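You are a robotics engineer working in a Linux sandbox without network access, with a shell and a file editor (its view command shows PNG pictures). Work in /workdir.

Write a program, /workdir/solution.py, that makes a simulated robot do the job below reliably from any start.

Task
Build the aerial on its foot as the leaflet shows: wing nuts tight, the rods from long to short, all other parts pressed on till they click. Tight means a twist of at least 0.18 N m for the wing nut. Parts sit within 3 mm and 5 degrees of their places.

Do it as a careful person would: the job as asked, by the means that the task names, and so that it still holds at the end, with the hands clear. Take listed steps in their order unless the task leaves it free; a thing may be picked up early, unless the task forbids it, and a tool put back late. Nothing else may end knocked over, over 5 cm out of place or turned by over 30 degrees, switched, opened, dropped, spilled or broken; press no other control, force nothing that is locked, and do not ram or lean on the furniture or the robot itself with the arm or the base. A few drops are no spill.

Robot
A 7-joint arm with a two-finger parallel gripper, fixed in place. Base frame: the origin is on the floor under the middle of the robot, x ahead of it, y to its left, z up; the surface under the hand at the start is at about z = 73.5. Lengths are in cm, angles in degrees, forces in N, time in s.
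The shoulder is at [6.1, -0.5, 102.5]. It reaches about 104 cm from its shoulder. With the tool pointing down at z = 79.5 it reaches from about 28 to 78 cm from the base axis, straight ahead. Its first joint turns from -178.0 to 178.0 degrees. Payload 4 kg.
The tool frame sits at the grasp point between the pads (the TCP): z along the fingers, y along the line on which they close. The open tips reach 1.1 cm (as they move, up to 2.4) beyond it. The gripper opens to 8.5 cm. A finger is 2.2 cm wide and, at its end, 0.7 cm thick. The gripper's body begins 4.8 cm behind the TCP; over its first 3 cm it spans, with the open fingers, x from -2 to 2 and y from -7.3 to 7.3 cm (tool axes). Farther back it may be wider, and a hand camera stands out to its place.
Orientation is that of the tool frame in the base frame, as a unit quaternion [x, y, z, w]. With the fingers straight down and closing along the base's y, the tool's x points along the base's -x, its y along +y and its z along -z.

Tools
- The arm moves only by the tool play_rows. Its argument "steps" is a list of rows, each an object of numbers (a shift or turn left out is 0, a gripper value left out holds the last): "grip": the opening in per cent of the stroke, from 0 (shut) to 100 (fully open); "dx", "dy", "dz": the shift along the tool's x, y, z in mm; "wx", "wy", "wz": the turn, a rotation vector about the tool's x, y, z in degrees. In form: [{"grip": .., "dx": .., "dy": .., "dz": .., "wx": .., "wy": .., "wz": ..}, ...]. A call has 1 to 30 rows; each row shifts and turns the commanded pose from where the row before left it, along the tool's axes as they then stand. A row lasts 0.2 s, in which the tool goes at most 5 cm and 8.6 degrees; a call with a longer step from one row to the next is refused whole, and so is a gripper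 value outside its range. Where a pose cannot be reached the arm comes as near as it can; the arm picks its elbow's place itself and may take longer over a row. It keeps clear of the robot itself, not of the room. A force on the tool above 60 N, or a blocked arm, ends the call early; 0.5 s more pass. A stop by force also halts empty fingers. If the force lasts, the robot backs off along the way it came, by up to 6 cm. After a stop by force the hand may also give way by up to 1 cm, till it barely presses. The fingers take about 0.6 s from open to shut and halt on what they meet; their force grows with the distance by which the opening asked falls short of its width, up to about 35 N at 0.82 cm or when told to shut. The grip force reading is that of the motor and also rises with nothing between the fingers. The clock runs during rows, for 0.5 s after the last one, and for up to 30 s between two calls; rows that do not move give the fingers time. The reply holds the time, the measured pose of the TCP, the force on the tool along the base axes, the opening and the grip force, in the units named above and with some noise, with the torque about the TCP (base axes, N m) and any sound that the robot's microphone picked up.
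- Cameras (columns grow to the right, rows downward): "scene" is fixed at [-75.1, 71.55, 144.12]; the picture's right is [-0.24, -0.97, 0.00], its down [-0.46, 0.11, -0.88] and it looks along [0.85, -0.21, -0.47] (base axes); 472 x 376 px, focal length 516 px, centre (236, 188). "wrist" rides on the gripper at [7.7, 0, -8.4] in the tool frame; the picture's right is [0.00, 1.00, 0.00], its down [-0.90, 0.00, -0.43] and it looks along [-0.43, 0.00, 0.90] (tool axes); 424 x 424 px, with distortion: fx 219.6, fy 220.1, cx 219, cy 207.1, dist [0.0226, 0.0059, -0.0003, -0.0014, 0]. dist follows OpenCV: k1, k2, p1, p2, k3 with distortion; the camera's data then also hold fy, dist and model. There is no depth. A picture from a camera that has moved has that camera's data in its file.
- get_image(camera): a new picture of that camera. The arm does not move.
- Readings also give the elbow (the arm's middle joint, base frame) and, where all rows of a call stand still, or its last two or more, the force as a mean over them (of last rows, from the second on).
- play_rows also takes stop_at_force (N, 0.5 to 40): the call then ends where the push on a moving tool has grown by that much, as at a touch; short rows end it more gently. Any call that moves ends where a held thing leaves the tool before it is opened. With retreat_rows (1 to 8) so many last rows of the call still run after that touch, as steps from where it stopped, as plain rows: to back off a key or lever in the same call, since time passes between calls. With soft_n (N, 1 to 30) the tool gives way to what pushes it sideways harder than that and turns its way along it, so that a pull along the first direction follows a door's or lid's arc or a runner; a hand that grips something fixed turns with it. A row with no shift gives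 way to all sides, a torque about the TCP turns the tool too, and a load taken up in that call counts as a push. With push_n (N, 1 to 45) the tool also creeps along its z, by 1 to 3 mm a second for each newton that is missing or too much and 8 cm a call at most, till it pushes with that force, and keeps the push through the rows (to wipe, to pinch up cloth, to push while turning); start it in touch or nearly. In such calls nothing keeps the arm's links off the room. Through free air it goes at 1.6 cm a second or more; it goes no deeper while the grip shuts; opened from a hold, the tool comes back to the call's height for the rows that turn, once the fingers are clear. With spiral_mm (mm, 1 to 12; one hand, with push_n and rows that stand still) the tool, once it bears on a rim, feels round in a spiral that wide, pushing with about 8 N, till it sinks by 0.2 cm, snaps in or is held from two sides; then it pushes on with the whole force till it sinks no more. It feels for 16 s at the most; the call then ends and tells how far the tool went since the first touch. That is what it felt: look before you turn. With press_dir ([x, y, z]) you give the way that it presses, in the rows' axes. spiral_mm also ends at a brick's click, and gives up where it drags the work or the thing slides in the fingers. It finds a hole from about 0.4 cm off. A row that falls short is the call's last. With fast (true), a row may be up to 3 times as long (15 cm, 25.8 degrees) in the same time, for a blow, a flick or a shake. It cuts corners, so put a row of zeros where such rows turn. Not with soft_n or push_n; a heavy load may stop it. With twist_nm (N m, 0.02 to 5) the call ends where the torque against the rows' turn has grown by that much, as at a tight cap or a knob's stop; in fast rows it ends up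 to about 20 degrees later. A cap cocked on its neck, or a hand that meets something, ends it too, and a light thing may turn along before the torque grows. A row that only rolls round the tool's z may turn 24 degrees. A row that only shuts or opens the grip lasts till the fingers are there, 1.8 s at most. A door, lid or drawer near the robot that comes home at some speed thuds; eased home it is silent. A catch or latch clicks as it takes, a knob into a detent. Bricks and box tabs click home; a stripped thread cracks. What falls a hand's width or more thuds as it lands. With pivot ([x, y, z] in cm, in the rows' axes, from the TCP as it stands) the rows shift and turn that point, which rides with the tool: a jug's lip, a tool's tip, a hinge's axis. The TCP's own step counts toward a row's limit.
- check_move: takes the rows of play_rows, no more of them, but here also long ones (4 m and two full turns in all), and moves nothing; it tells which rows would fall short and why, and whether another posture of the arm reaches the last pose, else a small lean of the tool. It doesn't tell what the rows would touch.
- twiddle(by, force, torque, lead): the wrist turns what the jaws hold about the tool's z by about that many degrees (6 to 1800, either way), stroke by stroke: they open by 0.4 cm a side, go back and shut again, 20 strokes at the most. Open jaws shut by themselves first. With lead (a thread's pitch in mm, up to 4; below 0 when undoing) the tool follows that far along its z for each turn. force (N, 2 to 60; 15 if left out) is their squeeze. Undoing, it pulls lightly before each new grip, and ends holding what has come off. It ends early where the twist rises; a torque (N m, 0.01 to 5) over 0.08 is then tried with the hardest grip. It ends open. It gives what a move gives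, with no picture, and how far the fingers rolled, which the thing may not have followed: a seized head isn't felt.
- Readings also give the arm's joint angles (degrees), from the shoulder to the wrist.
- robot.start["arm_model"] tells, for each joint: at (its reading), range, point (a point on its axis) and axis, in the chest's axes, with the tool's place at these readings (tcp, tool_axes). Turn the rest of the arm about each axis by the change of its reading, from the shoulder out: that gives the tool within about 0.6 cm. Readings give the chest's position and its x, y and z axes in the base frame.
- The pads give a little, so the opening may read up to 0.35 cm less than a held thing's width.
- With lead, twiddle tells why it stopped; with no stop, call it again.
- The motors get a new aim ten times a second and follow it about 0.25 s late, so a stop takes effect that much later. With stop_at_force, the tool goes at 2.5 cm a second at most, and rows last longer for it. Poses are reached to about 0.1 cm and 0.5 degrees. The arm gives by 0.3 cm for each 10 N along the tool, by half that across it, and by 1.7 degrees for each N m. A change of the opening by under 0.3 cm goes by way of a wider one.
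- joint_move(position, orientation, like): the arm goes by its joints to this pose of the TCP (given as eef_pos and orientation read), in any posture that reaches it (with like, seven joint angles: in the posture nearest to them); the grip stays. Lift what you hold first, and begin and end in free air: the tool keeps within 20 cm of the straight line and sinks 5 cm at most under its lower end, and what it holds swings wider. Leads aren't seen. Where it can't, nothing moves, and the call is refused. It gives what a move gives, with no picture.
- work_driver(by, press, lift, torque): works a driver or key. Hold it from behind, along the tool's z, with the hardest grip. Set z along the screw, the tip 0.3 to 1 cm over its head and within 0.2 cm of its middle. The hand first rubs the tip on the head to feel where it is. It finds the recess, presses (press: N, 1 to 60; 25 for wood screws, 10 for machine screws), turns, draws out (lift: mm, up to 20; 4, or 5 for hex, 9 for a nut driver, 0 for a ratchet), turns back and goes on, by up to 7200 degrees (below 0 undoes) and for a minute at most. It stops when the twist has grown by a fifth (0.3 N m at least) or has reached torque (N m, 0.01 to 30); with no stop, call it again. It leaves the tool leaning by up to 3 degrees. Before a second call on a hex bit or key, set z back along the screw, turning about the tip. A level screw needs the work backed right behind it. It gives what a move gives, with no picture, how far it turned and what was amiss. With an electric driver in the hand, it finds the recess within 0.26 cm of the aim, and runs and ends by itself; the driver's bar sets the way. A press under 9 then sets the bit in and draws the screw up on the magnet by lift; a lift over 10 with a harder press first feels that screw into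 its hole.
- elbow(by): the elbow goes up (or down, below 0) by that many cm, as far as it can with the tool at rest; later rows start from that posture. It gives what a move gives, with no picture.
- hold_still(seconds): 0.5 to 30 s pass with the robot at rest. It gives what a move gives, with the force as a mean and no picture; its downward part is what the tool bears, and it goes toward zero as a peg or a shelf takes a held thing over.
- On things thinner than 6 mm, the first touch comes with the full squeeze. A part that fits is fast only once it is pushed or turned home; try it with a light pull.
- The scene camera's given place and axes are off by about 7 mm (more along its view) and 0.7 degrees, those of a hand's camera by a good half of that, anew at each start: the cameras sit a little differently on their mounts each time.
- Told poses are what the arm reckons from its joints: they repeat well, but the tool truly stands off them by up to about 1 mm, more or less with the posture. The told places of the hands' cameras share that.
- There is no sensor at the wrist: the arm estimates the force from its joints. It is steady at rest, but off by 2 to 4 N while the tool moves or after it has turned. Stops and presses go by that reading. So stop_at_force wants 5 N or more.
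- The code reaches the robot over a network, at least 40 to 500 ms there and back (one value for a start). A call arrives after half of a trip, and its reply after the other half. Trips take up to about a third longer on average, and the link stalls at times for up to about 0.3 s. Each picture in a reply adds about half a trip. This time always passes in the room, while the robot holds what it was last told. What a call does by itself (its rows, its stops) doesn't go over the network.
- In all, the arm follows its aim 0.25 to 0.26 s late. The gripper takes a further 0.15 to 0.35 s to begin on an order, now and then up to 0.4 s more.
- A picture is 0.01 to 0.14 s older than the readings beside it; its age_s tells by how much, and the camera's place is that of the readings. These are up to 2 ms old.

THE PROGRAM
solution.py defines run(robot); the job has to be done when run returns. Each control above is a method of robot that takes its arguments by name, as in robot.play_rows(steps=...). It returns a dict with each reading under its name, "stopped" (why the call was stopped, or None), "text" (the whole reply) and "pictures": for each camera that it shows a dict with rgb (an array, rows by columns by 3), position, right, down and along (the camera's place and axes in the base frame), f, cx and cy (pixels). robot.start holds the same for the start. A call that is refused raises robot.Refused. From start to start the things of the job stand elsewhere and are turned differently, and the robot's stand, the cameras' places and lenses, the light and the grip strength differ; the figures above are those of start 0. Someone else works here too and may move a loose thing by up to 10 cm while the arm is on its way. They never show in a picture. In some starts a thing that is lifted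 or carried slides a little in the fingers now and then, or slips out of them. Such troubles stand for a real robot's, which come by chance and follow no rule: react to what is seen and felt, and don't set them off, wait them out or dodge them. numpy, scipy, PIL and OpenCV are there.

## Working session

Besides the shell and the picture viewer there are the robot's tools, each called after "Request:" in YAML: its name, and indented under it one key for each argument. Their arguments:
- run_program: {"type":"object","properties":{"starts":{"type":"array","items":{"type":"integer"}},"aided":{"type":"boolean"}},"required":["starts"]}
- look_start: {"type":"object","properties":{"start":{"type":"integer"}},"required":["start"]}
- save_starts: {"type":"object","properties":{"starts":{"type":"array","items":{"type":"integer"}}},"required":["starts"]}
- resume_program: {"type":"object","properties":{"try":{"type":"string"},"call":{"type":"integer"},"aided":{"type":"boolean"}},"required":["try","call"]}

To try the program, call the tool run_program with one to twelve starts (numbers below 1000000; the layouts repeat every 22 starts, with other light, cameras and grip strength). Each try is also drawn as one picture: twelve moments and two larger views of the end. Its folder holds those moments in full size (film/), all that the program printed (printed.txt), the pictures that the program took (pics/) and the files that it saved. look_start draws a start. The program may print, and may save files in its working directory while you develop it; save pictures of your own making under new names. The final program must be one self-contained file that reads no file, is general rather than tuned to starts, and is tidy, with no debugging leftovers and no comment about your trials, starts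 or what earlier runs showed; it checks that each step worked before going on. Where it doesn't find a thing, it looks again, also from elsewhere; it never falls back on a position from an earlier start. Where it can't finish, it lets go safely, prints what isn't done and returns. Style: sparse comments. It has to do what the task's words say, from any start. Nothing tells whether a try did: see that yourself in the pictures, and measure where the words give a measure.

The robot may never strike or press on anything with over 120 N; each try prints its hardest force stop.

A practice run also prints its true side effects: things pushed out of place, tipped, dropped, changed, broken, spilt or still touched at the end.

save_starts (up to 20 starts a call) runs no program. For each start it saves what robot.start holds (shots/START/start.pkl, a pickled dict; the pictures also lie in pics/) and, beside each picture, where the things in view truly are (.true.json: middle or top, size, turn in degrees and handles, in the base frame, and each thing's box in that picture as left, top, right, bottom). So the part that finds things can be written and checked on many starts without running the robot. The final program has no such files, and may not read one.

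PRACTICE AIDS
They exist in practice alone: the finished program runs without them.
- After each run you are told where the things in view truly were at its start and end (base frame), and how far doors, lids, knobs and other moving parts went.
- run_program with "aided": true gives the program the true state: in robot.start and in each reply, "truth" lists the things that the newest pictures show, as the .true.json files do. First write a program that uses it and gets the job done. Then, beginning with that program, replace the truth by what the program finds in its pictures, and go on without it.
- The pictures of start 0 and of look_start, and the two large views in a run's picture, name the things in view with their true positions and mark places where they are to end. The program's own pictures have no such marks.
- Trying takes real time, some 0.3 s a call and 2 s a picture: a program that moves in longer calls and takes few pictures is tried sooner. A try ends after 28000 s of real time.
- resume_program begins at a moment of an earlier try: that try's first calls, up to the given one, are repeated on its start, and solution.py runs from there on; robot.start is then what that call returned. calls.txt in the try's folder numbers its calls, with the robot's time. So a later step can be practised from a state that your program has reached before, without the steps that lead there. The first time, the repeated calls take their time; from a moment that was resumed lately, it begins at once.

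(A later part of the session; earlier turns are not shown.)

Request:
run_program:
  starts: [100,101,102,103,104,105,106,107,108,109,110]

```text
start 100: the program ran to its end; ended at 1203 s after 671 calls; force stops 0; side effects: none; picture: runs/039_start100/film.png
truly, at the start (base frame, cm): aerial foot middle [53.5, 22.4, 80.0], turned -45.0 degrees; boom saddle middle [42.2, 30.2, 75.3], turned -45.0 degrees; aerial boom middle [43.6, 12.6, 75.3], turned -45.0 degrees; clamp plate middle [61.3, 11.1, 75.0], turned -45.0 degrees; wing nut middle [40.7, 6.0, 75.5], turned -63.0 degrees; wing nut middle [84.6, -11.6, 74.4], turned 12.0 degrees; reflector rod middle [23.9, 52.6, 75.7], turned -42.0 degrees; dipole loop middle [25.7, 43.0, 75.8], turned -51.0 degrees; balun block middle [16.2, 52.1, 74.5], turned 81.0 degrees; dipole cover middle [49.5, 44.0, 75.3], turned 160.0 degrees; long director rod middle [77.7, -6.0, 75.7], turned -45.0 degrees; long director rod middle [74.3, 5.9, 75.7], turned -45.0 degrees; medium director rod middle [67.5, 4.2, 75.7], turned -45.0 degrees; medium director rod middle [82.2, 14.1, 75.7], turned -137.0 degrees; short director rod middle [92.1, 1.3, 75.7], turned 24.0 degrees; short director rod middle [72.6, -0.9, 75.7], turned -45.0 degrees
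truly, at the end (base frame, cm): aerial foot middle [53.5, 22.5, 80.0], turned -45.0 degrees; boom saddle middle [53.5, 22.5, 81.9], turned -45.0 degrees; aerial boom middle [52.7, 23.4, 82.7], turned -45.0 degrees; clamp plate middle [53.4, 22.5, 83.9], turned -45.0 degrees; wing nut middle [51.7, 20.7, 85.3], turned 36.0 degrees; wing nut middle [55.3, 24.2, 85.3], turned 144.0 degrees; reflector rod middle [39.3, 36.7, 83.8], turned -45.0 degrees; dipole loop middle [43.4, 32.6, 83.9], turned -45.0 degrees; dipole cover middle [43.4, 32.6, 86.0], turned 135.0 degrees; long director rod middle [50.2, 25.9, 83.8], turned -45.0 degrees; long director rod middle [47.2, 28.8, 83.8], turned -45.0 degrees; medium director rod middle [56.7, 19.4, 83.8], turned -44.0 degrees; medium director rod middle [59.8, 16.2, 83.8], turned -45.0 degrees; short director rod middle [62.9, 13.1, 83.8], turned 135.0 degrees; short director rod middle [66.1, 10.0, 83.8], turned -45.0 degrees; beige work board middle [51.0, 20.0, 74.0], turned -45.0 degrees
Not mounted: nothing.
Wing nuts tight: 2 of 2. Clicks missing: 0.

start 101: the program ran to its end; ended at 1207 s after 654 calls; force stops 0; side effects: none; picture: runs/039_start101/film.png
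truly, at the start (base frame, cm): aerial foot middle [50.0, 33.0, 80.0], turned -45.0 degrees; boom saddle middle [37.8, 64.1, 75.3], turned -47.0 degrees; aerial boom middle [35.8, 15.6, 75.3], turned 135.0 degrees; clamp plate middle [55.0, 21.6, 75.0], turned 129.0 degrees; wing nut middle [38.9, 59.3, 75.5], turned -149.0 degrees; wing nut middle [65.9, 37.1, 75.5], turned -29.0 degrees; reflector rod middle [22.1, 61.0, 75.7], turned -45.0 degrees; dipole loop middle [12.5, 63.6, 74.7], turned -61.0 degrees; balun block middle [28.4, 47.5, 75.6], turned -45.0 degrees; dipole cover middle [42.7, 54.2, 75.3], turned -152.0 degrees; long director rod middle [77.1, -7.2, 74.9], turned 99.0 degrees; long director rod middle [70.8, 16.5, 75.7], turned -45.0 degrees; medium director rod middle [64.0, 14.8, 75.7], turned -45.0 degrees; medium director rod middle [75.9, 11.4, 75.7], turned -45.0 degrees; short director rod middle [90.8, 5.5, 74.6], turned -15.0 degrees; short director rod middle [69.1, 9.7, 75.7], turned -45.0 degrees
truly, at the end (base frame, cm): aerial foot middle [50.0, 33.0, 80.0], turned -46.0 degrees; boom saddle middle [50.0, 33.0, 81.9], turned -45.0 degrees; aerial boom middle [49.3, 33.8, 82.7], turned -45.0 degrees; clamp plate middle [50.0, 33.0, 83.9], turned 133.0 degrees; wing nut middle [48.2, 31.3, 85.3], turned -134.0 degrees; wing nut middle [51.8, 34.8, 85.3], turned -59.0 degrees; reflector rod middle [36.0, 47.2, 83.8], turned -45.0 degrees; dipole loop middle [40.1, 43.1, 83.9], turned -45.0 degrees; dipole cover middle [40.1, 43.1, 86.0], turned 134.0 degrees; long director rod middle [43.9, 39.2, 83.8], turned -45.0 degrees; long director rod middle [46.8, 36.3, 83.8], turned -45.0 degrees; medium director rod middle [53.3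, 29.7, 83.8], turned -45.0 degrees; medium director rod middle [56.4, 26.6, 83.8], turned -45.0 degrees; short director rod middle [62.6, 20.4, 83.8], turned -45.0 degrees; short director rod middle [59.5, 23.5, 83.8], turned -45.0 degrees; beige work board middle [47.5, 30.5, 74.0], turned -45.0 degrees
Trouble: the fingers missed the long rod.
Trouble: the long rod is not where it was seen.
Not mounted: nothing.
Wing nuts tight: 2 of 2. Clicks missing: 0.

start 102: the program ran to its end; ended at 1090 s after 618 calls; force stops 0; side effects: none; picture: runs/039_start102/film.png
truly, at the start (base frame, cm): aerial foot middle [50.0, 33.0, 80.0], turned -45.0 degrees; boom saddle middle [53.7, 46.8, 75.3], turned 44.0 degrees; aerial boom middle [40.0, 23.2, 75.3], turned -45.0 degrees; clamp plate middle [63.2, 30.4, 75.0], turned -46.0 degrees; wing nut middle [26.4, 26.5, 75.5], turned -168.0 degrees; wing nut middle [72.8, 29.2, 75.5], turned 161.0 degrees; reflector rod middle [30.5, 67.8, 75.7], turned 134.0 degrees; dipole loop middle [26.6, 56.4, 75.8], turned -45.0 degrees; balun block middle [22.0, 68.4, 74.5], turned 12.0 degrees; dipole cover middle [14.6, 64.3, 74.2], turned 29.0 degrees; long director rod middle [74.2, 4.6, 75.7], turned -45.0 degrees; long director rod middle [70.8, 16.5, 75.7], turned -45.0 degrees; medium director rod middle [64.0, 14.8, 75.7], turned -45.0 degrees; medium director rod middle [75.9, 11.4, 75.7], turned -45.0 degrees; short director rod middle [83.9, -3.1, 74.6], turned -110.0 degrees; short director rod middle [69.1, 9.7, 75.7], turned -45.0 degrees
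truly, at the end (base frame, cm): aerial foot middle [50.0, 33.1, 80.0], turned -45.0 degrees; boom saddle middle [50.0, 33.0, 81.9], turned -45.0 degrees; aerial boom middle [49.2, 33.8, 82.7], turned -45.0 degrees; clamp plate middle [49.9, 33.0, 83.9], turned -47.0 degrees; wing nut middle [48.2, 31.3, 85.3], turned -135.0 degrees; wing nut middle [51.8, 34.8, 85.3], turned 138.0 degrees; reflector rod middle [35.8, 47.1, 83.8], turned 136.0 degrees; dipole loop middle [39.9, 43.0, 83.9], turned -44.0 degrees; dipole cover middle [39.9, 43.0, 86.0], turned -45.0 degrees; long director rod middle [46.7, 36.3, 83.8], turned -45.0 degrees; long director rod middle [43.7, 39.2, 83.8], turned -44.0 degrees; medium director rod middle [53.2, 29.8, 83.8], turned -44.0 degrees; medium director rod middle [56.4, 26.7, 83.8], turned -45.0 degrees; short director rod middle [62.6, 20.5, 83.8], turned -45.0 degrees; short director rod middle [59.5, 23.6, 83.8], turned -45.0 degrees; beige work board middle [47.5, 30.6, 74.0], turned -45.0 degrees
Trouble: the saddle is not where it was seen.
Trouble: the held thing left the tool; the commanded pose is now the measured one.
Not mounted: nothing.
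Wing nuts tight: 2 of 2. Clicks missing: 0.

start 103: the program ran to its end; ended at 1227 s after 610 calls; force stops 0; side effects: none; picture: runs/039_start103/film.png
truly, at the start (base frame, cm): aerial foot middle [53.5, 29.5, 80.0], turned -45.0 degrees; boom saddle middle [42.2, 37.3, 75.3], turned -45.0 degrees; aerial boom middle [43.6, 19.7, 75.3], turned -45.0 degrees; clamp plate middle [61.3, 18.2, 75.0], turned -45.0 degrees; wing nut middle [52.8, 44.8, 75.5], turned 42.0 degrees; wing nut middle [74.2, 21.8, 75.5], turned -62.0 degrees; reflector rod middle [27.4, 63.3, 75.7], turned 146.0 degrees; dipole loop middle [30.9, 56.9, 75.8], turned 131.0 degrees; balun block middle [56.9, 41.6, 75.6], turned -136.0 degrees; dipole cover middle [41.3, 49.4, 75.3], turned -140.0 degrees; long director rod middle [74.0, -7.1, 75.7], turned 15.0 degrees; long director rod middle [82.9, 19.6, 75.7], turned 138.0 degrees; medium director rod middle [67.5, 11.2, 75.7], turned -45.0 degrees; medium director rod middle [86.5, -6.5, 74.6], turned 56.0 degrees; short director rod middle [92.2, 2.7, 74.6], turned 84.0 degrees; short director rod middle [72.6, 6.2, 75.7], turned -45.0 degrees
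truly, at the end (base frame, cm): aerial foot middle [53.8, 29.2, 80.0], turned -50.0 degrees; boom saddle middle [53.9, 29.3, 81.9], turned -50.0 degrees; aerial boom middle [53.2, 30.2, 82.7], turned -50.0 degrees; clamp plate middle [53.8, 29.2, 83.9], turned -50.0 degrees; wing nut middle [55.8, 30.8, 85.3], turned -52.0 degrees; wing nut middle [51.9, 27.6, 85.3], turned 33.0 degrees; reflector rod middle [41.1, 44.7, 83.8], turned 130.0 degrees; dipole loop middle [44.8, 40.2, 83.9], turned 130.0 degrees; dipole cover middle [44.8, 40.2, 86.0], turned 130.0 degrees; long director rod middle [50.9, 32.9, 83.8], turned 130.0 degrees; long director rod middle [48.2, 36.1, 83.8], turned 130.0 degrees; medium director rod middle [56.8, 25.8, 83.8], turned -50.0 degrees; medium director rod middle [59.7, 22.4, 83.8], turned 130.0 degrees; short director rod middle [65.3, 15.7, 83.8], turned 130.0 degrees; short director rod middle [62.5, 19.1, 83.8], turned -50.0 degrees; beige work board middle [51.1, 27.0, 74.0], turned -45.0 degrees
Not mounted: nothing.
Wing nuts tight: 2 of 2. Clicks missing: 0.

start 104: the program ran to its end; ended at 1559 s after 728 calls; force stops 0; side effects: none; picture: runs/039_start104/film.png
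truly, at the start (base frame, cm): aerial foot middle [53.5, 29.5, 80.0], turned -45.0 degrees; boom saddle middle [42.2, 37.3, 75.3], turned -45.0 degrees; aerial boom middle [43.5, 19.7, 75.3], turned -45.0 degrees; clamp plate middle [41.4, 11.3, 75.0], turned 35.0 degrees; wing nut middle [67.9, 21.5, 75.5], turned 168.0 degrees; wing nut middle [66.2, 34.5, 75.5], turned 81.0 degrees; reflector rod middle [21.3, 54.7, 75.7], turned -30.0 degrees; dipole loop middle [30.2, 52.8, 75.8], turned -45.0 degrees; balun block middle [53.1, 49.6, 75.6], turned 19.0 degrees; dipole cover middle [40.6, 49.8, 75.3], turned 179.0 degrees; long director rod middle [77.7, 1.1, 75.7], turned -45.0 degrees; long director rod middle [74.3, 13.0, 75.7], turned -45.0 degrees; medium director rod middle [67.5, 11.3, 75.7], turned -45.0 degrees; medium director rod middle [91.4, -2.2, 74.6], turned 111.0 degrees; short director rod middle [82.2, 10.4, 75.7], turned -45.0 degrees; short director rod middle [72.6, 6.2, 75.7], turned -45.0 degrees
truly, at the end (base frame, cm): aerial foot middle [53.6, 29.0, 80.0], turned -50.0 degrees; boom saddle middle [53.6, 29.0, 81.9], turned -50.0 degrees; aerial boom middle [52.9, 29.9, 82.7], turned -50.0 degrees; clamp plate middle [53.6, 29.1, 83.9], turned 130.0 degrees; wing nut middle [51.7, 27.4, 85.3], turned 23.0 degrees; wing nut middle [55.5, 30.6, 85.3], turned 117.0 degrees; reflector rod middle [40.8, 44.4, 83.8], turned -50.0 degrees; dipole loop middle [44.6, 40.0, 83.9], turned -50.0 degrees; dipole cover middle [44.6, 40.0, 86.0], turned 130.0 degrees; long director rod middle [50.7, 32.6, 83.8], turned -50.0 degrees; long director rod middle [48.0, 35.8, 83.8], turned -50.0 degrees; medium director rod middle [56.6, 25.5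, 83.8], turned -50.0 degrees; medium director rod middle [59.4, 22.1, 83.8], turned 130.0 degrees; short director rod middle [65.0, 15.4, 83.8], turned -50.0 degrees; short director rod middle [62.2, 18.8, 83.8], turned -50.0 degrees; beige work board middle [51.0, 27.0, 74.0], turned -45.0 degrees
Trouble: stopped in row 14: the held thing left the tool; the commanded pose is now the measured one.
Not mounted: nothing.
Wing nuts tight: 2 of 2. Clicks missing: 0.

start 105: the program ran to its end; ended at 1010 s after 566 calls; force stops 0; side effects: none; picture: runs/039_start105/film.png
truly, at the start (base frame, cm): aerial foot middle [48.7, 3.0, 80.0], turned -90.0 degrees; boom saddle middle [46.2, 16.5, 75.3], turned -90.0 degrees; aerial boom middle [34.7, 3.1, 75.3], turned -90.0 degrees; clamp plate middle [56.0, -10.7, 75.0], turned -5.0 degrees; wing nut middle [61.0, -11.4, 75.5], turned 124.0 degrees; wing nut middle [37.2, -30.0, 75.5], turned -51.0 degrees; reflector rod middle [53.8, 45.8, 75.7], turned -65.0 degrees; dipole loop middle [52.0, 35.8, 75.8], turned -93.0 degrees; balun block middle [30.8, 14.7, 75.6], turned -76.0 degrees; dipole cover middle [60.6, 28.0, 75.3], turned 4.0 degrees; long director rod middle [45.7, -34.2, 75.7], turned -90.0 degrees; long director rod middle [51.7, -23.4, 75.7], turned -90.0 degrees; medium director rod middle [45.7, -19.8, 75.7], turned -90.0 degrees; medium director rod middle [51.7, -30.6, 75.7], turned -90.0 degrees; short director rod middle [51.7, -37.8, 75.7], turned -90.0 degrees; short director rod middle [52.4, -46.6, 74.6], turned 53.0 degrees
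truly, at the end (base frame, cm): aerial foot middle [48.7, 2.9, 80.0], turned -91.0 degrees; boom saddle middle [48.8, 2.9, 81.9], turned -91.0 degrees; aerial boom middle [48.8, 4.0, 82.7], turned -90.0 degrees; clamp plate middle [48.7, 3.0, 83.9], turned 88.0 degrees; wing nut middle [51.2, 2.9, 85.3], turned 93.0 degrees; wing nut middle [46.2, 3.0, 85.3], turned -13.0 degrees; reflector rod middle [49.0, 22.9, 83.8], turned -91.0 degrees; dipole loop middle [48.9, 17.1, 83.9], turned -90.0 degrees; dipole cover middle [48.9, 17.1, 86.0], turned -91.0 degrees; long director rod middle [48.9, 11.7, 83.8], turned -90.0 degrees; long director rod middle [48.8, 7.5, 83.8], turned -90.0 degrees; medium director rod middle [48.8, -1.7, 83.8], turned -90.0 degrees; medium director rod middle [48.7, -6.1, 83.8], turned -90.0 degrees; short director rod middle [48.7, -10.5, 83.8], turned -91.0 degrees; short director rod middle [48.7, -14.9, 83.8], turned 89.0 degrees; beige work board middle [45.2, 3.0, 74.0], turned -90.0 degrees
Not mounted: nothing.
Wing nuts tight: 2 of 2. Clicks missing: 0.

start 106: the program ran to its end; ended at 934 s after 556 calls; force stops 0; side effects: none; picture: runs/039_start106/film.png
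truly, at the start (base frame, cm): aerial foot middle [48.7, 3.0, 80.0], turned -90.0 degrees; boom saddle middle [46.2, 16.5, 75.3], turned -90.0 degrees; aerial boom middle [34.7, 3.1, 75.3], turned -90.0 degrees; clamp plate middle [46.2, -10.5, 75.0], turned -90.0 degrees; wing nut middle [63.2, 24.7, 75.5], turned 86.0 degrees; wing nut middle [58.5, -11.0, 75.5], turned -101.0 degrees; reflector rod middle [53.4, 42.5, 75.7], turned 97.0 degrees; dipole loop middle [48.7, 36.0, 75.8], turned -90.0 degrees; balun block middle [60.7, 9.4, 75.6], turned -61.0 degrees; dipole cover middle [60.6, 18.4, 75.3], turned -9.0 degrees; long director rod middle [45.7, -34.2, 75.7], turned -90.0 degrees; long director rod middle [63.3, -5.4, 75.7], turned -1.0 degrees; medium director rod middle [45.7, -19.8, 75.7], turned -90.0 degrees; medium director rod middle [48.3, -29.6, 75.7], turned -82.0 degrees; short director rod middle [48.0, -46.0, 74.6], turned -2.0 degrees; short director rod middle [54.8, -47.1, 74.6], turned -21.0 degrees
truly, at the end (base frame, cm): aerial foot middle [48.7, 3.0, 80.0], turned -91.0 degrees; boom saddle middle [48.7, 3.0, 81.9], turned -91.0 degrees; aerial boom middle [48.8, 4.1, 82.7], turned -90.0 degrees; clamp plate middle [48.6, 3.0, 83.9], turned -92.0 degrees; wing nut middle [51.2, 3.0, 85.3], turned 97.0 degrees; wing nut middle [46.2, 3.0, 85.3], turned -39.0 degrees; reflector rod middle [48.9, 23.0, 83.8], turned 90.0 degrees; dipole loop middle [48.9, 17.2, 83.9], turned -90.0 degrees; dipole cover middle [48.9, 17.2, 86.0], turned -91.0 degrees; long director rod middle [48.8, 11.8, 83.8], turned -90.0 degrees; long director rod middle [48.8, 7.6, 83.8], turned 90.0 degrees; medium director rod middle [48.7, -1.6, 83.8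], turned -91.0 degrees; medium director rod middle [48.7, -6.0, 83.8], turned -91.0 degrees; short director rod middle [48.6, -10.4, 83.8], turned 90.0 degrees; short director rod middle [48.6, -14.8, 83.8], turned 89.0 degrees; beige work board middle [45.2, 3.0, 74.0], turned -90.0 degrees
Not mounted: nothing.
Wing nuts tight: 2 of 2. Clicks missing: 0.

start 107: the program ran to its end; ended at 1141 s after 590 calls; force stops 0; side effects: none; picture: runs/039_start107/film.png
truly, at the start (base frame, cm): aerial foot middle [32.3, 43.6, 80.0], turned -45.0 degrees; boom saddle middle [26.4, 59.3, 75.3], turned 168.0 degrees; aerial boom middle [22.3, 33.8, 75.3], turned -45.0 degrees; clamp plate middle [65.6, 25.3, 75.0], turned -133.0 degrees; wing nut middle [11.2, 53.2, 75.5], turned 144.0 degrees; wing nut middle [30.2, 65.6, 75.5], turned 35.0 degrees; reflector rod middle [5.1, 81.5, 74.6], turned 141.0 degrees; dipole loop middle [21.0, 74.2, 75.8], turned 132.0 degrees; balun block middle [7.6, 39.6, 75.6], turned -115.0 degrees; dipole cover middle [21.3, 65.2, 75.3], turned -168.0 degrees; long director rod middle [56.5, 15.2, 75.7], turned -45.0 degrees; long director rod middle [53.1, 27.1, 75.7], turned -45.0 degrees; medium director rod middle [46.3, 25.4, 75.7], turned -45.0 degrees; medium director rod middle [71.5, 18.5, 74.6], turned 125.0 degrees; short director rod middle [65.5, 9.4, 74.6], turned 52.0 degrees; short director rod middle [51.4, 20.3, 75.7], turned -45.0 degrees
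truly, at the end (base frame, cm): aerial foot middle [32.3, 43.6, 80.0], turned -46.0 degrees; boom saddle middle [32.3, 43.6, 81.9], turned 134.0 degrees; aerial boom middle [31.5, 44.4, 82.7], turned -46.0 degrees; clamp plate middle [32.2, 43.6, 83.9], turned -47.0 degrees; wing nut middle [30.5, 41.9, 85.3], turned -165.0 degrees; wing nut middle [34.1, 45.4, 85.3], turned -46.0 degrees; reflector rod middle [18.2, 57.9, 83.8], turned 135.0 degrees; dipole loop middle [22.3, 53.8, 83.9], turned 135.0 degrees; dipole cover middle [22.3, 53.8, 86.0], turned 135.0 degrees; long director rod middle [26.1, 49.9, 83.8], turned -45.0 degrees; long director rod middle [29.0, 46.9, 83.8], turned -45.0 degrees; medium director rod middle [35.5, 40.4, 83.8], turned -45.0 degrees; medium director rod middle [38.6, 37.2, 83.8], turned 135.0 degrees; short director rod middle [44.7, 31.0, 83.8], turned 134.0 degrees; short director rod middle [41.6, 34.1, 83.8], turned -46.0 degrees; beige work board middle [29.8, 41.2, 74.0], turned -45.0 degrees
Not mounted: nothing.
Wing nuts tight: 2 of 2. Clicks missing: 0.

start 108: the program ran to its end; ended at 1145 s after 598 calls; force stops 0; side effects: none; picture: runs/039_start108/film.png
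truly, at the start (base frame, cm): aerial foot middle [39.0, 35.9, 80.0], turned -44.0 degrees; boom saddle middle [27.6, 43.6, 75.3], turned -44.0 degrees; aerial boom middle [29.1, 26.0, 75.3], turned -44.0 degrees; clamp plate middle [54.6, 30.3, 75.0], turned 157.0 degrees; wing nut middle [22.6, 57.2, 75.5], turned -49.0 degrees; wing nut middle [62.6, 29.9, 75.5], turned 180.0 degrees; reflector rod middle [4.8, 70.0, 74.6], turned 88.0 degrees; dipole loop middle [34.9, 58.4, 75.8], turned -136.0 degrees; balun block middle [46.1, 47.0, 75.6], turned -65.0 degrees; dipole cover middle [18.4, 62.7, 75.3], turned 78.0 degrees; long director rod middle [63.5, 7.7, 75.7], turned -44.0 degrees; long director rod middle [60.0, 19.6, 75.7], turned -44.0 degrees; medium director rod middle [53.2, 17.8, 75.7], turned -44.0 degrees; medium director rod middle [65.1, 14.5, 75.7], turned -44.0 degrees; short director rod middle [66.3, -4.0, 74.6], turned -12.0 degrees; short director rod middle [76.5, 4.6, 74.6], turned 5.0 degrees
truly, at the end (base frame, cm): aerial foot middle [39.0, 35.9, 80.0], turned -45.0 degrees; boom saddle middle [39.0, 35.9, 81.9], turned -45.0 degrees; aerial boom middle [38.2, 36.6, 82.7], turned -44.0 degrees; clamp plate middle [39.0, 35.9, 83.9], turned 134.0 degrees; wing nut middle [37.2, 34.2, 85.3], turned 16.0 degrees; wing nut middle [40.8, 37.7, 85.3], turned 126.0 degrees; reflector rod middle [24.7, 49.9, 83.8], turned -44.0 degrees; dipole loop middle [28.8, 45.8, 83.9], turned 136.0 degrees; dipole cover middle [28.8, 45.8, 86.0], turned -45.0 degrees; long director rod middle [32.7, 42.0, 83.8], turned -45.0 degrees; long director rod middle [35.7, 39.1, 83.8], turned -44.0 degrees; medium director rod middle [42.2, 32.6,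 83.8], turned -45.0 degrees; medium director rod middle [45.4, 29.5, 83.8], turned -45.0 degrees; short director rod middle [48.5, 26.5, 83.8], turned 135.0 degrees; short director rod middle [51.6, 23.4, 83.8], turned 135.0 degrees; beige work board middle [36.6, 33.4, 74.0], turned -44.0 degrees
Not mounted: nothing.
Wing nuts tight: 2 of 2. Clicks missing: 0.

start 109: the program ran to its end; ended at 2377 s after 1171 calls; force stops 0; side effects: ae director0 on the floor; picture: runs/039_start109/film.png
truly, at the start (base frame, cm): aerial foot middle [50.0, 26.0, 80.0], turned -45.0 degrees; boom saddle middle [40.1, 49.5, 75.3], turned -19.0 degrees; aerial boom middle [40.0, 16.1, 75.3], turned -45.0 degrees; clamp plate middle [57.8, 14.7, 75.0], turned -45.0 degrees; wing nut middle [52.9, 41.6, 75.5], turned 61.0 degrees; wing nut middle [46.4, 42.4, 75.5], turned -130.0 degrees; reflector rod middle [21.0, 43.9, 75.7], turned -55.0 degrees; dipole loop middle [16.5, 56.5, 74.8], turned 143.0 degrees; balun block middle [37.2, 55.5, 75.6], turned 78.0 degrees; dipole cover middle [26.0, 20.4, 75.3], turned 36.0 degrees; long director rod middle [89.1, -0.8, 74.6], turned 151.0 degrees; long director rod middle [70.8, 9.4, 75.7], turned -45.0 degrees; medium director rod middle [64.0, 7.7, 75.7], turned -45.0 degrees; medium director rod middle [71.4, -11.5, 75.7], turned -95.0 degrees; short director rod middle [79.8, 5.5, 75.7], turned 131.0 degrees; short director rod middle [69.1, 2.6, 75.7], turned -45.0 degrees
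truly, at the end (base frame, cm): aerial foot middle [50.0, 26.0, 80.0], turned -45.0 degrees; boom saddle middle [50.0, 26.0, 81.9], turned -46.0 degrees; aerial boom middle [49.3, 26.8, 82.7], turned -45.0 degrees; clamp plate middle [50.0, 26.0, 83.9], turned -46.0 degrees; wing nut middle [51.8, 27.7, 85.3], turned 140.0 degrees; wing nut middle [48.2, 24.2, 85.3], turned 33.0 degrees; reflector rod middle [22.3, 43.8, 75.7], turned -60.0 degrees; dipole loop middle [19.5, 35.8, 76.3], turned 117.0 degrees; balun block middle [30.1, 58.7, 75.6], turned 75.0 degrees; dipole cover middle [39.3, 15.5, 75.3], turned 30.0 degrees; long director rod middle [71.3, -5.2, 75.7], turned -75.0 degrees; medium director rod middle [58.6, -3.8, 75.7], turned -30.0 degrees; medium director rod middle [51.7, 3.2, 75.7], turned -90.0 degrees; short director rod middle [71.6, 2.2, 75.7], turned 135.0 degrees; short director rod middle [69.9, 7.4, 75.7], turned -75.0 degrees; beige work board middle [47.5, 23.5, 74.0], turned -45.0 degrees
Trouble: stopped in row 5: the held thing left the tool; the commanded pose is now the measured one.
Trouble: the dipole is not where it was seen.
Trouble: no dipole is in sight.
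Trouble: no dipole is in sight.
Trouble: the dipole is not where it was seen.
Trouble: no dipole is in sight.
Trouble: no dipole is in sight.
Trouble: no dipole is in sight.
Trouble: no dipole is in sight.
Trouble: no dipole is in sight.
Trouble: the dipole is not where it was seen.
Trouble: no dipole is in sight.
Trouble: no dipole is in sight.
Trouble: no dipole is in sight.
Trouble: no dipole is in sight.
Trouble: the dipole is not where it was seen.
Trouble: no dipole is in sight.
Trouble: the dipole is not where it was seen.
Trouble: no dipole is in sight.
Trouble: no dipole is in sight.
Not mounted: dipole, reflector, balun, cover, long rod, long rod, medium rod, medium rod, short rod, short rod.
Wing nuts tight: 2 of 2. Clicks missing: 0.

start 110: the program ran to its end; ended at 1164 s after 607 calls; force stops 0; side effects: none; picture: runs/039_start110/film.png
truly, at the start (base frame, cm): aerial foot middle [45.2, 37.1, 80.0], turned -45.0 degrees; boom saddle middle [33.8, 44.8, 75.3], turned -45.0 degrees; aerial boom middle [35.3, 27.2, 75.3], turned -45.0 degrees; clamp plate middle [50.8, 50.8, 75.0], turned -146.0 degrees; wing nut middle [39.3, 61.3, 75.5], turned 92.0 degrees; wing nut middle [61.5, 30.9, 75.5], turned -167.0 degrees; reflector rod middle [24.3, 63.9, 75.7], turned -32.0 degrees; dipole loop middle [13.0, 71.4, 74.7], turned 122.0 degrees; balun block middle [39.4, 53.9, 75.6], turned 143.0 degrees; dipole cover middle [32.3, 57.4, 75.3], turned 169.0 degrees; long director rod middle [61.7, 5.5, 75.7], turned -60.0 degrees; long director rod middle [66.1, 20.7, 75.7], turned -45.0 degrees; medium director rod middle [63.2, 25.8, 75.7], turned 138.0 degrees; medium director rod middle [75.3, 20.8, 75.7], turned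 141.0 degrees; short director rod middle [75.5, 7.2, 75.7], turned 142.0 degrees; short director rod middle [84.4, 3.8, 74.6], turned 126.0 degrees
truly, at the end (base frame, cm): aerial foot middle [45.2, 37.1, 80.0], turned -45.0 degrees; boom saddle middle [45.2, 37.2, 81.9], turned -45.0 degrees; aerial boom middle [44.5, 38.0, 82.7], turned -45.0 degrees; clamp plate middle [45.1, 37.1, 83.9], turned 134.0 degrees; wing nut middle [47.0, 38.9, 85.3], turned 134.0 degrees; wing nut middle [43.4, 35.4, 85.3], turned -140.0 degrees; reflector rod middle [31.1, 51.4, 83.8], turned -45.0 degrees; dipole loop middle [35.2, 47.3, 83.9], turned 135.0 degrees; dipole cover middle [35.2, 47.3, 86.0], turned 134.0 degrees; long director rod middle [39.0, 43.5, 83.8], turned -45.0 degrees; long director rod middle [42.0, 40.5, 83.8], turned -45.0 degrees; medium director rod middle [48.5, 34.0, 83.8], turned 135.0 degrees; medium director rod middle [51.6, 30.9, 83.8], turned 135.0 degrees; short director rod middle [54.7, 27.8, 83.8], turned 135.0 degrees; short director rod middle [57.8, 24.6, 83.8], turned 135.0 degrees; beige work board middle [42.7, 34.6, 74.0], turned -45.0 degrees
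Not mounted: nothing.
Wing nuts tight: 2 of 2. Clicks missing: 0.
```

View /workdir/runs/039_start109/film.png

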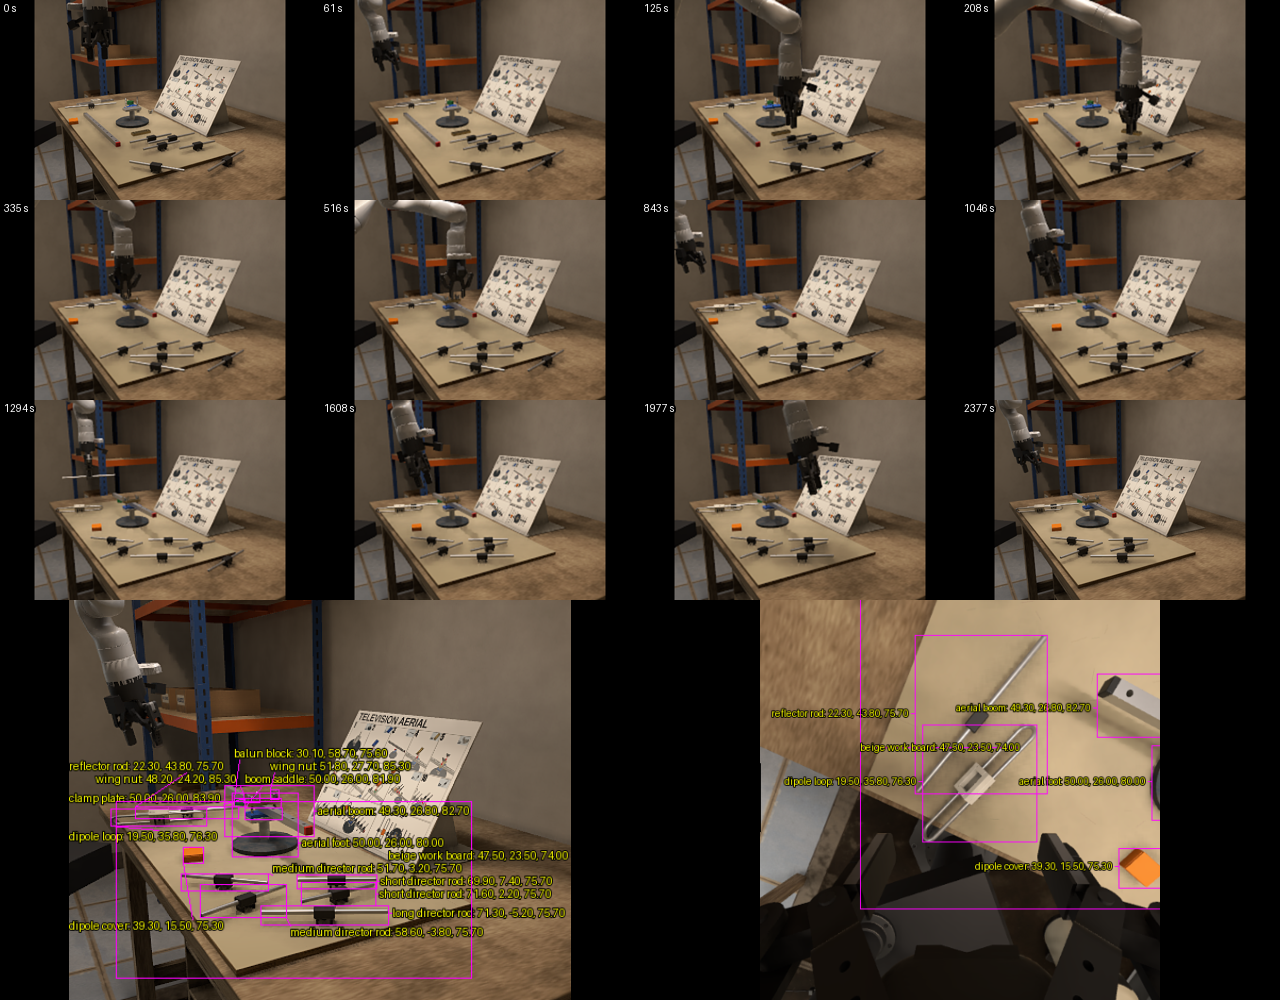

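```bash
cd /workdir && ls runs/039_start109 runs/039_start109/film; ls runs/039_start109/pics | wc -l; ls runs/039_start109/pics | head -8; grep -n -iE "left the tool|thud|heard" runs/039_start109/calls.txt | cut -c1-200 | head; head -5 runs/039_start109/calls.txt | cut -c1-250
```

```text
runs/039_start109:
calls.txt
film
film.png
pics
printed.txt
solution.py

runs/039_start109/film:
00_0s.png
01_61s.png
02_125s.png
03_208s.png
04_335s.png
05_516s.png
06_843s.png
07_1046s.png
08_1294s.png
09_1608s.png
10_1977s.png
11_2377s.png
712
000_scene.json
000_scene.png
000_wrist.json
000_wrist.png
004_wrist.json
004_wrist.png
006_wrist.json
006_wrist.png
1 1.3 s play_rows
2 9.5 s joint_move
3 9.6 s get_image
4 11.6 s joint_move
5 11.7 s get_image
```

```bash
cd /workdir && ls runs/039_start109/pics | tail -6; cat runs/039_start109/pics/$(ls runs/039_start109/pics | grep json | tail -1); echo; cat src/b_see.py
```

```text
993_wrist.json
993_wrist.png
995_wrist.json
995_wrist.png
999_wrist.json
999_wrist.png
{"position": [7.25, 40.46, 104.8], "right": [0.9994, -0.035, 0.001], "down": [-0.0346, -0.9831, 0.1796], "along": [-0.0053, -0.1796, -0.9837], "f": 219.6, "cx": 219.0, "cy": 207.1, "fy": 220.1, "dist": [0.0226, 0.0059, -0.0003, -0.0014, 0], "model": "radial", "age_s": 0.047}


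# ---------------------------------------------------------------- pictures

class Camera:
    """What is learned about the wrist camera: its true seat and the board's colour."""

    def __init__(self):
        self.seat = np.zeros(6)
        self.white = np.array([165., 145., 110.], np.float32)


def tones(rgb, light):
    """Brightness, blueness and greenness; on the board the last two are 0 in any shade."""
    r, g, b = np.moveaxis(rgb, -1, 0)
    return np.stack([(r + g + b) / 3, b - r, 1.2 * g - .6 * (r + b)], -1) / (light[..., None] + .1)


def blur(image, sigma):
    return cv2.GaussianBlur(image, (0, 0), sigma)


def sample(image, pixels, mode=cv2.INTER_LINEAR):
    pixels = pixels.astype(np.float32)
    return cv2.remap(image, pixels[..., 0], pixels[..., 1], mode, borderMode=cv2.BORDER_REPLICATE)


def told_place(picture):
    return frame(picture['position'], picture['down'], picture['along'])


class Shot:
    def __init__(self, picture, camera, tool, hand, carried=()):
        self.camera, self.tool, self.hand = camera, tool, hand
        self.in_front = tool @ joined([hand, *carried])
        self.focal = np.array([picture['f'], picture.get('fy', picture['f'])])
        self.centre = np.array([picture['cx'], picture['cy']])
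        self.size = np.array(picture['rgb'].shape[1::-1])
        K = np.r_[np.c_[np.diag(self.focal), self.centre], [Z]]
        lens = np.array(picture.get('dist', np.zeros(5)), float)
        maps = cv2.initUndistortRectifyMap(K, lens, None, K, tuple(self.size), cv2.CV_32FC1)
        self.rgb = sample(picture['rgb'].astype(np.float32), np.dstack(maps), cv2.INTER_CUBIC).clip(0)
        self.told, self._grain = told_place(picture), None

    def in_tool_frame(self):
        other = copy.copy(self)
        other.told, other.in_front = inv(self.tool) @ self.told, self.hand
        return other

    @property
    def place(self):
        return self.told @ pose(self.camera.seat[:3], self.camera.seat[3:])

    def project(self, points, place=None):
        q = apply(inv(self.place if place is None else place), points)
        return q[..., :2] / np.maximum(q[..., 2:], .1) * self.focal + self.centre

    def sees(self, points, blockers=()):
        pixels = self.project(points)
        seen = ((pixels > 8) & (pixels < self.size - 9)).all(1)
        boxes = joined([self.in_front, *blockers])
        seen[seen] = (crossings(self.place[:3, 3], points[seen], boxes) > .995).all(0)
        return seen

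    def at_height(self, point, z):
        eye = self.place[:3, 3]
        return eye + (point - eye) * (z - eye[2]) / (point[2] - eye[2])

    def from_above(self, z, half, step):
        """Points of the level plane at z round the camera's aim, and the tones seen there."""
        centre = self.at_height(apply(self.place, Z - .2 * Y), z)
        u, v = np.meshgrid(*[np.arange(-half, half, step)] * 2)
        points = centre + np.stack([u, v, 0 * u], -1)
        rgb = sample(self.rgb, self.project(points)) / self.camera.white
        tone = tones(rgb, rgb.mean(2))
        tone[..., 0] = np.log(rgb.mean(2) + .1)
        return points, tone

    @property
    def grain(self):
        """Edge direction at each pixel, as a doubled angle of length 0 to 1."""
        if self._grain is None:
            rgb = blur(self.rgb, .9) / self.camera.white
            tone = tones(rgb, rgb.mean(2))
            tone[..., 0] = .25 * np.log(rgb.mean(2) + .1)
            gy, gx = np.gradient(tone, axis=(0, 1))
            self._grain = ((gx + 1j * gy) ** 2).sum(2) / ((gx * gx + gy * gy).sum(2) + .035 ** 2)
        return self._grain

    def streaks(self, backdrop, known):
        """The grain in front of one box, smeared, without that of some known boxes."""
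        free = np.zeros(self.size[::-1], np.uint8)
        for b in (backdrop, *known, *self.in_front):
            cv2.fillConvexPoly(free, cv2.convexHull(self.project(apply(b, CUBE)).astype(np.int32)), int(b is backdrop))
        grain = self.grain * cv2.erode(free, np.ones((5, 5)))
        return blur(grain.real, 2) + 1j * blur(grain.imag, 2)

    def follows(self, streaks, lines):
        """How well the streaks run along lines, each given as a row of points."""
        pixels = self.project(lines)
        at = np.clip(np.rint(pixels).astype(int), 0, self.size - 1)
        along = unit(pixels[..., -1, :] - pixels[..., 0, :]) @ (1, -1j)
        inside = (abs(at - pixels) < 1).all(-1)
        return -((streaks[at[..., 1], at[..., 0]] * inside).mean(-1) * along ** 2).real


def on_face(edges):
    """Which edge points belong to tubes or to marks on a face, rather than to corners."""
    return (edges[:, 6:9] == edges[:, 9:12]).all(1)


class Outline:
    """The edge points of a shape that a shot shows, with their pixels and normals."""

    def __init__(self, shape, T, shot, blockers=()):
        e = shape.edges
        eye = apply(inv(T), shot.place[:3, 3])
        ray = eye - e[:, :3]
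        end_on, *facing = [(e[:, k:k + 3] * unit(ray)).sum(1) for k in (3, 6, 9)]
        inner = (e[:, 13] > 0) & (np.minimum(*facing) > np.where(on_face(e), .3, .12))
        keep = ((facing[0] * facing[1] < 0) | inner | (e[:, 12] != 0)) & (abs(end_on) < .97)
        e, ray = e[keep], ray[keep]
        points = e[:, :3] + e[:, 12:13] * unit(np.cross(e[:, 3:6], ray))
        own = crossings(eye, points + .03 * (e[:, 6:9] + e[:, 9:12]), shape.solids).min(0)
        keep = np.where(e[:, 13] > 0, own > 1, np.isinf(own))
        whole = max(keep.sum(), 1)
        keep[keep] = shot.sees(apply(T, points[keep]), blockers)
        self.shot, self.share = shot, keep.sum() / whole
        self.points, e = points[keep], e[keep]
        self.shiny = (e[:, 12] != 0) & (e[:, 13] == 0)
        self.detail, self.crosswise = on_face(e), abs(e[:, 4]) < .5
        self.pixels = shot.project(apply(T, self.points))
        self.along = unit(shot.project(apply(T, self.points + .01 * e[:, 3:6])) - self.pixels)
        self.normals = self.along[:, ::-1] * (-1, 1)

    def matches(self, shifts):
        """How well the whole outline matches the grain after each of these shifts in pixels."""
        at = np.clip(np.rint(self.pixels + shifts[:, None]).astype(int), 0, self.shot.size - 1)
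        match = (self.shot.grain[at[..., 1], at[..., 0]] @ (self.normals @ (1, -1j)) ** 2).real
        return match / (len(self.points) + 8)

    def slide(self, reach):
        """The best match within reach, and its shift."""
        if len(self.points) < 8:
            return -1., np.zeros(2)
        shifts = lattice(reach, 2 * int(reach / 1.5) + 3, 2)
        match = self.matches(shifts)
        return match.max(), shifts[match.argmax()]

    def measure(self, reach):
        """Finds the picture's edge near each point: how far off it is and how clear."""
        if not len(self.points):
            self.offset = self.weight = self.support = np.zeros(0)
            return self
        t = np.arange(-reach - 1.5, reach + 1.6, .5)
        line = self.pixels[:, None] + t[:, None] * self.normals[:, None]
        rgb = np.array([sample(self.shot.rgb, line + s * self.along[:, None], cv2.INTER_CUBIC)
                        for s in (-1, 0, 1)]).clip(0) / self.shot.camera.white
        light = rgb.mean((0, 2, 3))
        tone = tones(rgb, np.where(self.shiny[:, None], rgb.mean(3), light[:, None])) * (.6, 1, 1)
        across = (tone[:, :, 4:] - tone[:, :, :-4]).mean(0)
        step, t = norm(across, axis=2), t[3:-3]
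        peak = (step[:, 1:-1] >= step[:, 2:]) & (step[:, 1:-1] >= step[:, :-2])
        k = (step[:, 1:-1] * peak * np.exp(-(t / reach) ** 2)).argmax(1)
        i = np.arange(len(k))
        a, b, c = step[i, k], step[i, k + 1], step[i, k + 2]
        along = np.mean([tone[2, i, k + j] - tone[0, i, k + j] for j in (1, 3, 5)], 0)
        skew = (along * across[i, k + 1]).sum(1) / (b * b + 1e-9)
        faint = np.where(self.shiny, .025, .055) + .022 / (light + .1)
        self.offset = t[k] + .25 * np.clip((a - c) / np.minimum(a - 2 * b + c, -1e-6), -1, 1)
        self.weight = peak[i, k] * b ** 3 / (b ** 3 + faint ** 3) / (1 + (skew / .45) ** 4)
        self.support = self.weight * np.exp(-.5 * (self.offset / .9) ** 2)
        return self

    def slopes(self, project):
        """How the points move across their edges with each of project's six arguments."""
        base = project(np.zeros(6))
        return np.stack([((project(1e-3 * d) - base) * self.normals).sum(1) * 1e3 for d in np.eye(6)], 1)


def nudged(T, x, pivot):
    """T shifted by x[:3] and turned by x[3:] about the pivot, along the pivot's axes."""
    return pivot @ pose(x[:3], x[3:]) @ inv(pivot) @ T


def robust_step(slopes, offset, weight, x, slack, scale):
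    step = np.zeros(len(x))
    for _ in range(5):
        w = weight / (1 + ((offset - slopes @ step) / scale) ** 2)
        step = np.linalg.solve((slopes.T * w) @ slopes + np.diag(slack ** -2.),
                               slopes.T @ (w * offset) - x / slack ** 2)
    return step


FLAT = np.array([2, 2, .01, .03, .03, 20])
LEVEL = np.array([2, 2, .3, .03, .03, 20])
FREE = np.array([2, 2, .5, 8, 8, 20])


class Fit:
    """Fits a shape to its edges in some shots. slack says how far the guess may be off."""

    def __init__(self, shape, guess, shots, slack=FLAT, blockers=(), reaches=(4, 3, 2, 2), axes=None):
        pivot = moved_to(np.eye(4) if axes is None else axes, apply(guess, shape.middle))
        x, T = np.zeros(6), guess
        for reach in reaches:
            lines = [Outline(shape, T, s, blockers).measure(reach) for s in shots]
            slopes = [o.slopes(lambda d: o.shot.project(apply(nudged(guess, x + d, pivot), o.points)))
                      for o in lines]
            x = x + robust_step(np.vstack(slopes), np.hstack([o.offset for o in lines]),
                                np.hstack([o.weight for o in lines]), x, slack, reach / 4)
            T = nudged(guess, x, pivot)
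        self.lines = [Outline(shape, T, s, blockers).measure(2) for s in shots]
        self.pose, self.slack, self.share = T, slack, sum(o.share for o in self.lines)
        support = np.hstack([o.support for o in self.lines])
        detail, crosswise = np.hstack([(o.detail, o.crosswise) for o in self.lines])
        groups = [g for g in (support[detail], support[~detail]) if len(g) > 7] or [support]
        *both, self.crosswise, self.overall = [g.sum() / (len(g) + 3) for g in (*groups, support[crosswise], support)]
        self.score = np.prod(both) ** (1 / len(both))
        # For choosing between ways to lie: marks that show count in favour, missing ones against.
        self.rank = both[-1] + .5 * (support[detail] - .25).sum() / (detail.sum() + 8)


def slid(shape, T, shot, reach, blockers=()):
    """The match and pose of a shape after its best level shift of up to reach."""
    outline = Outline(shape, T, shot, blockers)
    middle = apply(T, outline.points.mean(0) if len(outline.points) else shape.middle)
    depth = max(apply(inv(shot.place), middle)[2], 5)
    match, shift = outline.slide(reach * shot.focal[0] / depth)
    there = shot.at_height(middle + shot.place[:3, :2] @ (shift / shot.focal * depth), middle[2])
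    return match, pose(there - middle) @ T


def lifted(shape, T, shot, height):
    """T, moved up by this height along the shot's line of sight."""
    middle = apply(T, shape.middle)
    return pose(shot.at_height(middle, middle[2] + height) - middle) @ T


def ranged(shape, T, shots, blockers):
    """T, moved along the first shot's line of sight to where the others see the shape too."""
    poses = [lifted(shape, T, shots[0], height) for height in np.linspace(-2.4, 2.4, 17)] if shots[1:] else [T]
    return max(poses, key=lambda P: sum(max(Outline(shape, P, s, blockers).slide(1)[0], .15) for s in shots)
               - .03 * apart(P, T)[0])


def shifted(shape, T, shots, blockers):
    """The match and pose of a shape after the small shift in space that suits all shots best."""
    for shifts in (lattice(1.5, 11, 3), lattice(.45, 7, 3)):
        middle = apply(T, [shape.middle])
        match = sum(Outline(shape, T, s, blockers).matches(s.project(middle + shifts) - s.project(middle)).clip(.1)
                    for s in shots)
        T = pose(shifts[match.argmax()]) @ T
    return match.max(), T


def calibrate(camera, T, lines):
    """Adjusts the camera's seat till all outlines of one level thing agree on its pose."""
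    x, pivot = np.r_[camera.seat, np.zeros(6)], pose(T[:3, 3])
    for scale in (8, 3, 1, .5):
        slopes, offsets = [], []
        for o in lines:
            points = apply(nudged(T, x[6:], pivot), o.points)
            by_seat = o.slopes(lambda d: o.shot.project(points, o.shot.place @ pose(d[:3], d[3:])))
            by_pose = o.slopes(lambda d: o.shot.project(apply(nudged(T, x[6:] + d, pivot), o.points)))
            slopes.append(np.c_[by_seat, by_pose])
            offsets.append(o.offset + ((o.pixels - o.shot.project(points)) * o.normals).sum(1))
        x = x + robust_step(np.vstack(slopes), np.hstack(offsets), np.hstack([o.weight for o in lines]),
                            x, np.r_[[.4] * 6, FLAT], scale)
        camera.seat = x[:6]
    return nudged(T, x[6:], pivot)


def calibrated_foot(camera, T, shots):
    for _ in range(2):
        fits = [Fit(FOOT, slid(FOOT, T, s, 1.5)[1], [s], LEVEL) for s in shots]
        log('cal', *[f.score for f in fits]) #DEV
        lines = [f.lines[0] for f in fits if f.score > .45]
        if len(lines) < len(shots) - 1:
            raise Trouble('the foot is not seen clearly from all sides')
        T = calibrate(camera, T, lines)
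    return T


# Blobs that hint at a part: weights of the three tones, radius, least strength.
BLUE = (0, 1, 0), 2.3, .15
ORANGE = (0, -1, 0), 1.6, .1
GREEN = (0, 0, 1), 1.1, .06
RED = (0, -.5, -1), .5, .1
BLACK = (-1, .5, 0), 1., .1
HOLE = (-1, 0, 0), .24, .07
PALE = (0, 1, 0), 1.5, .025
STEEL = (0, 1, 0), .55, .02
GREY = (0, 1, 0), 1.2, .008
DISC = (-1, 1, 0), 5.5, .1


def blobs(shot, cue, z):
    """Where a shot shows such blobs, as points at height z."""
    weights, radius, least = cue
    step = min(radius / 2, .4)
    points, tone = shot.from_above(z, 1.2 * (shot.place[2, 3] - z), step)
    smooth = blur(tone @ np.float32(weights), radius / step)
    (yy, yx), (_, xx) = [np.gradient(g * (radius / step) ** 2) for g in np.gradient(smooth)]
    strength = np.sqrt(np.maximum(xx * yy - yx ** 2, 0)) * (xx < 0)
    return points[(strength > least) & (strength == cv2.dilate(strength, np.ones((7, 7))))]
```

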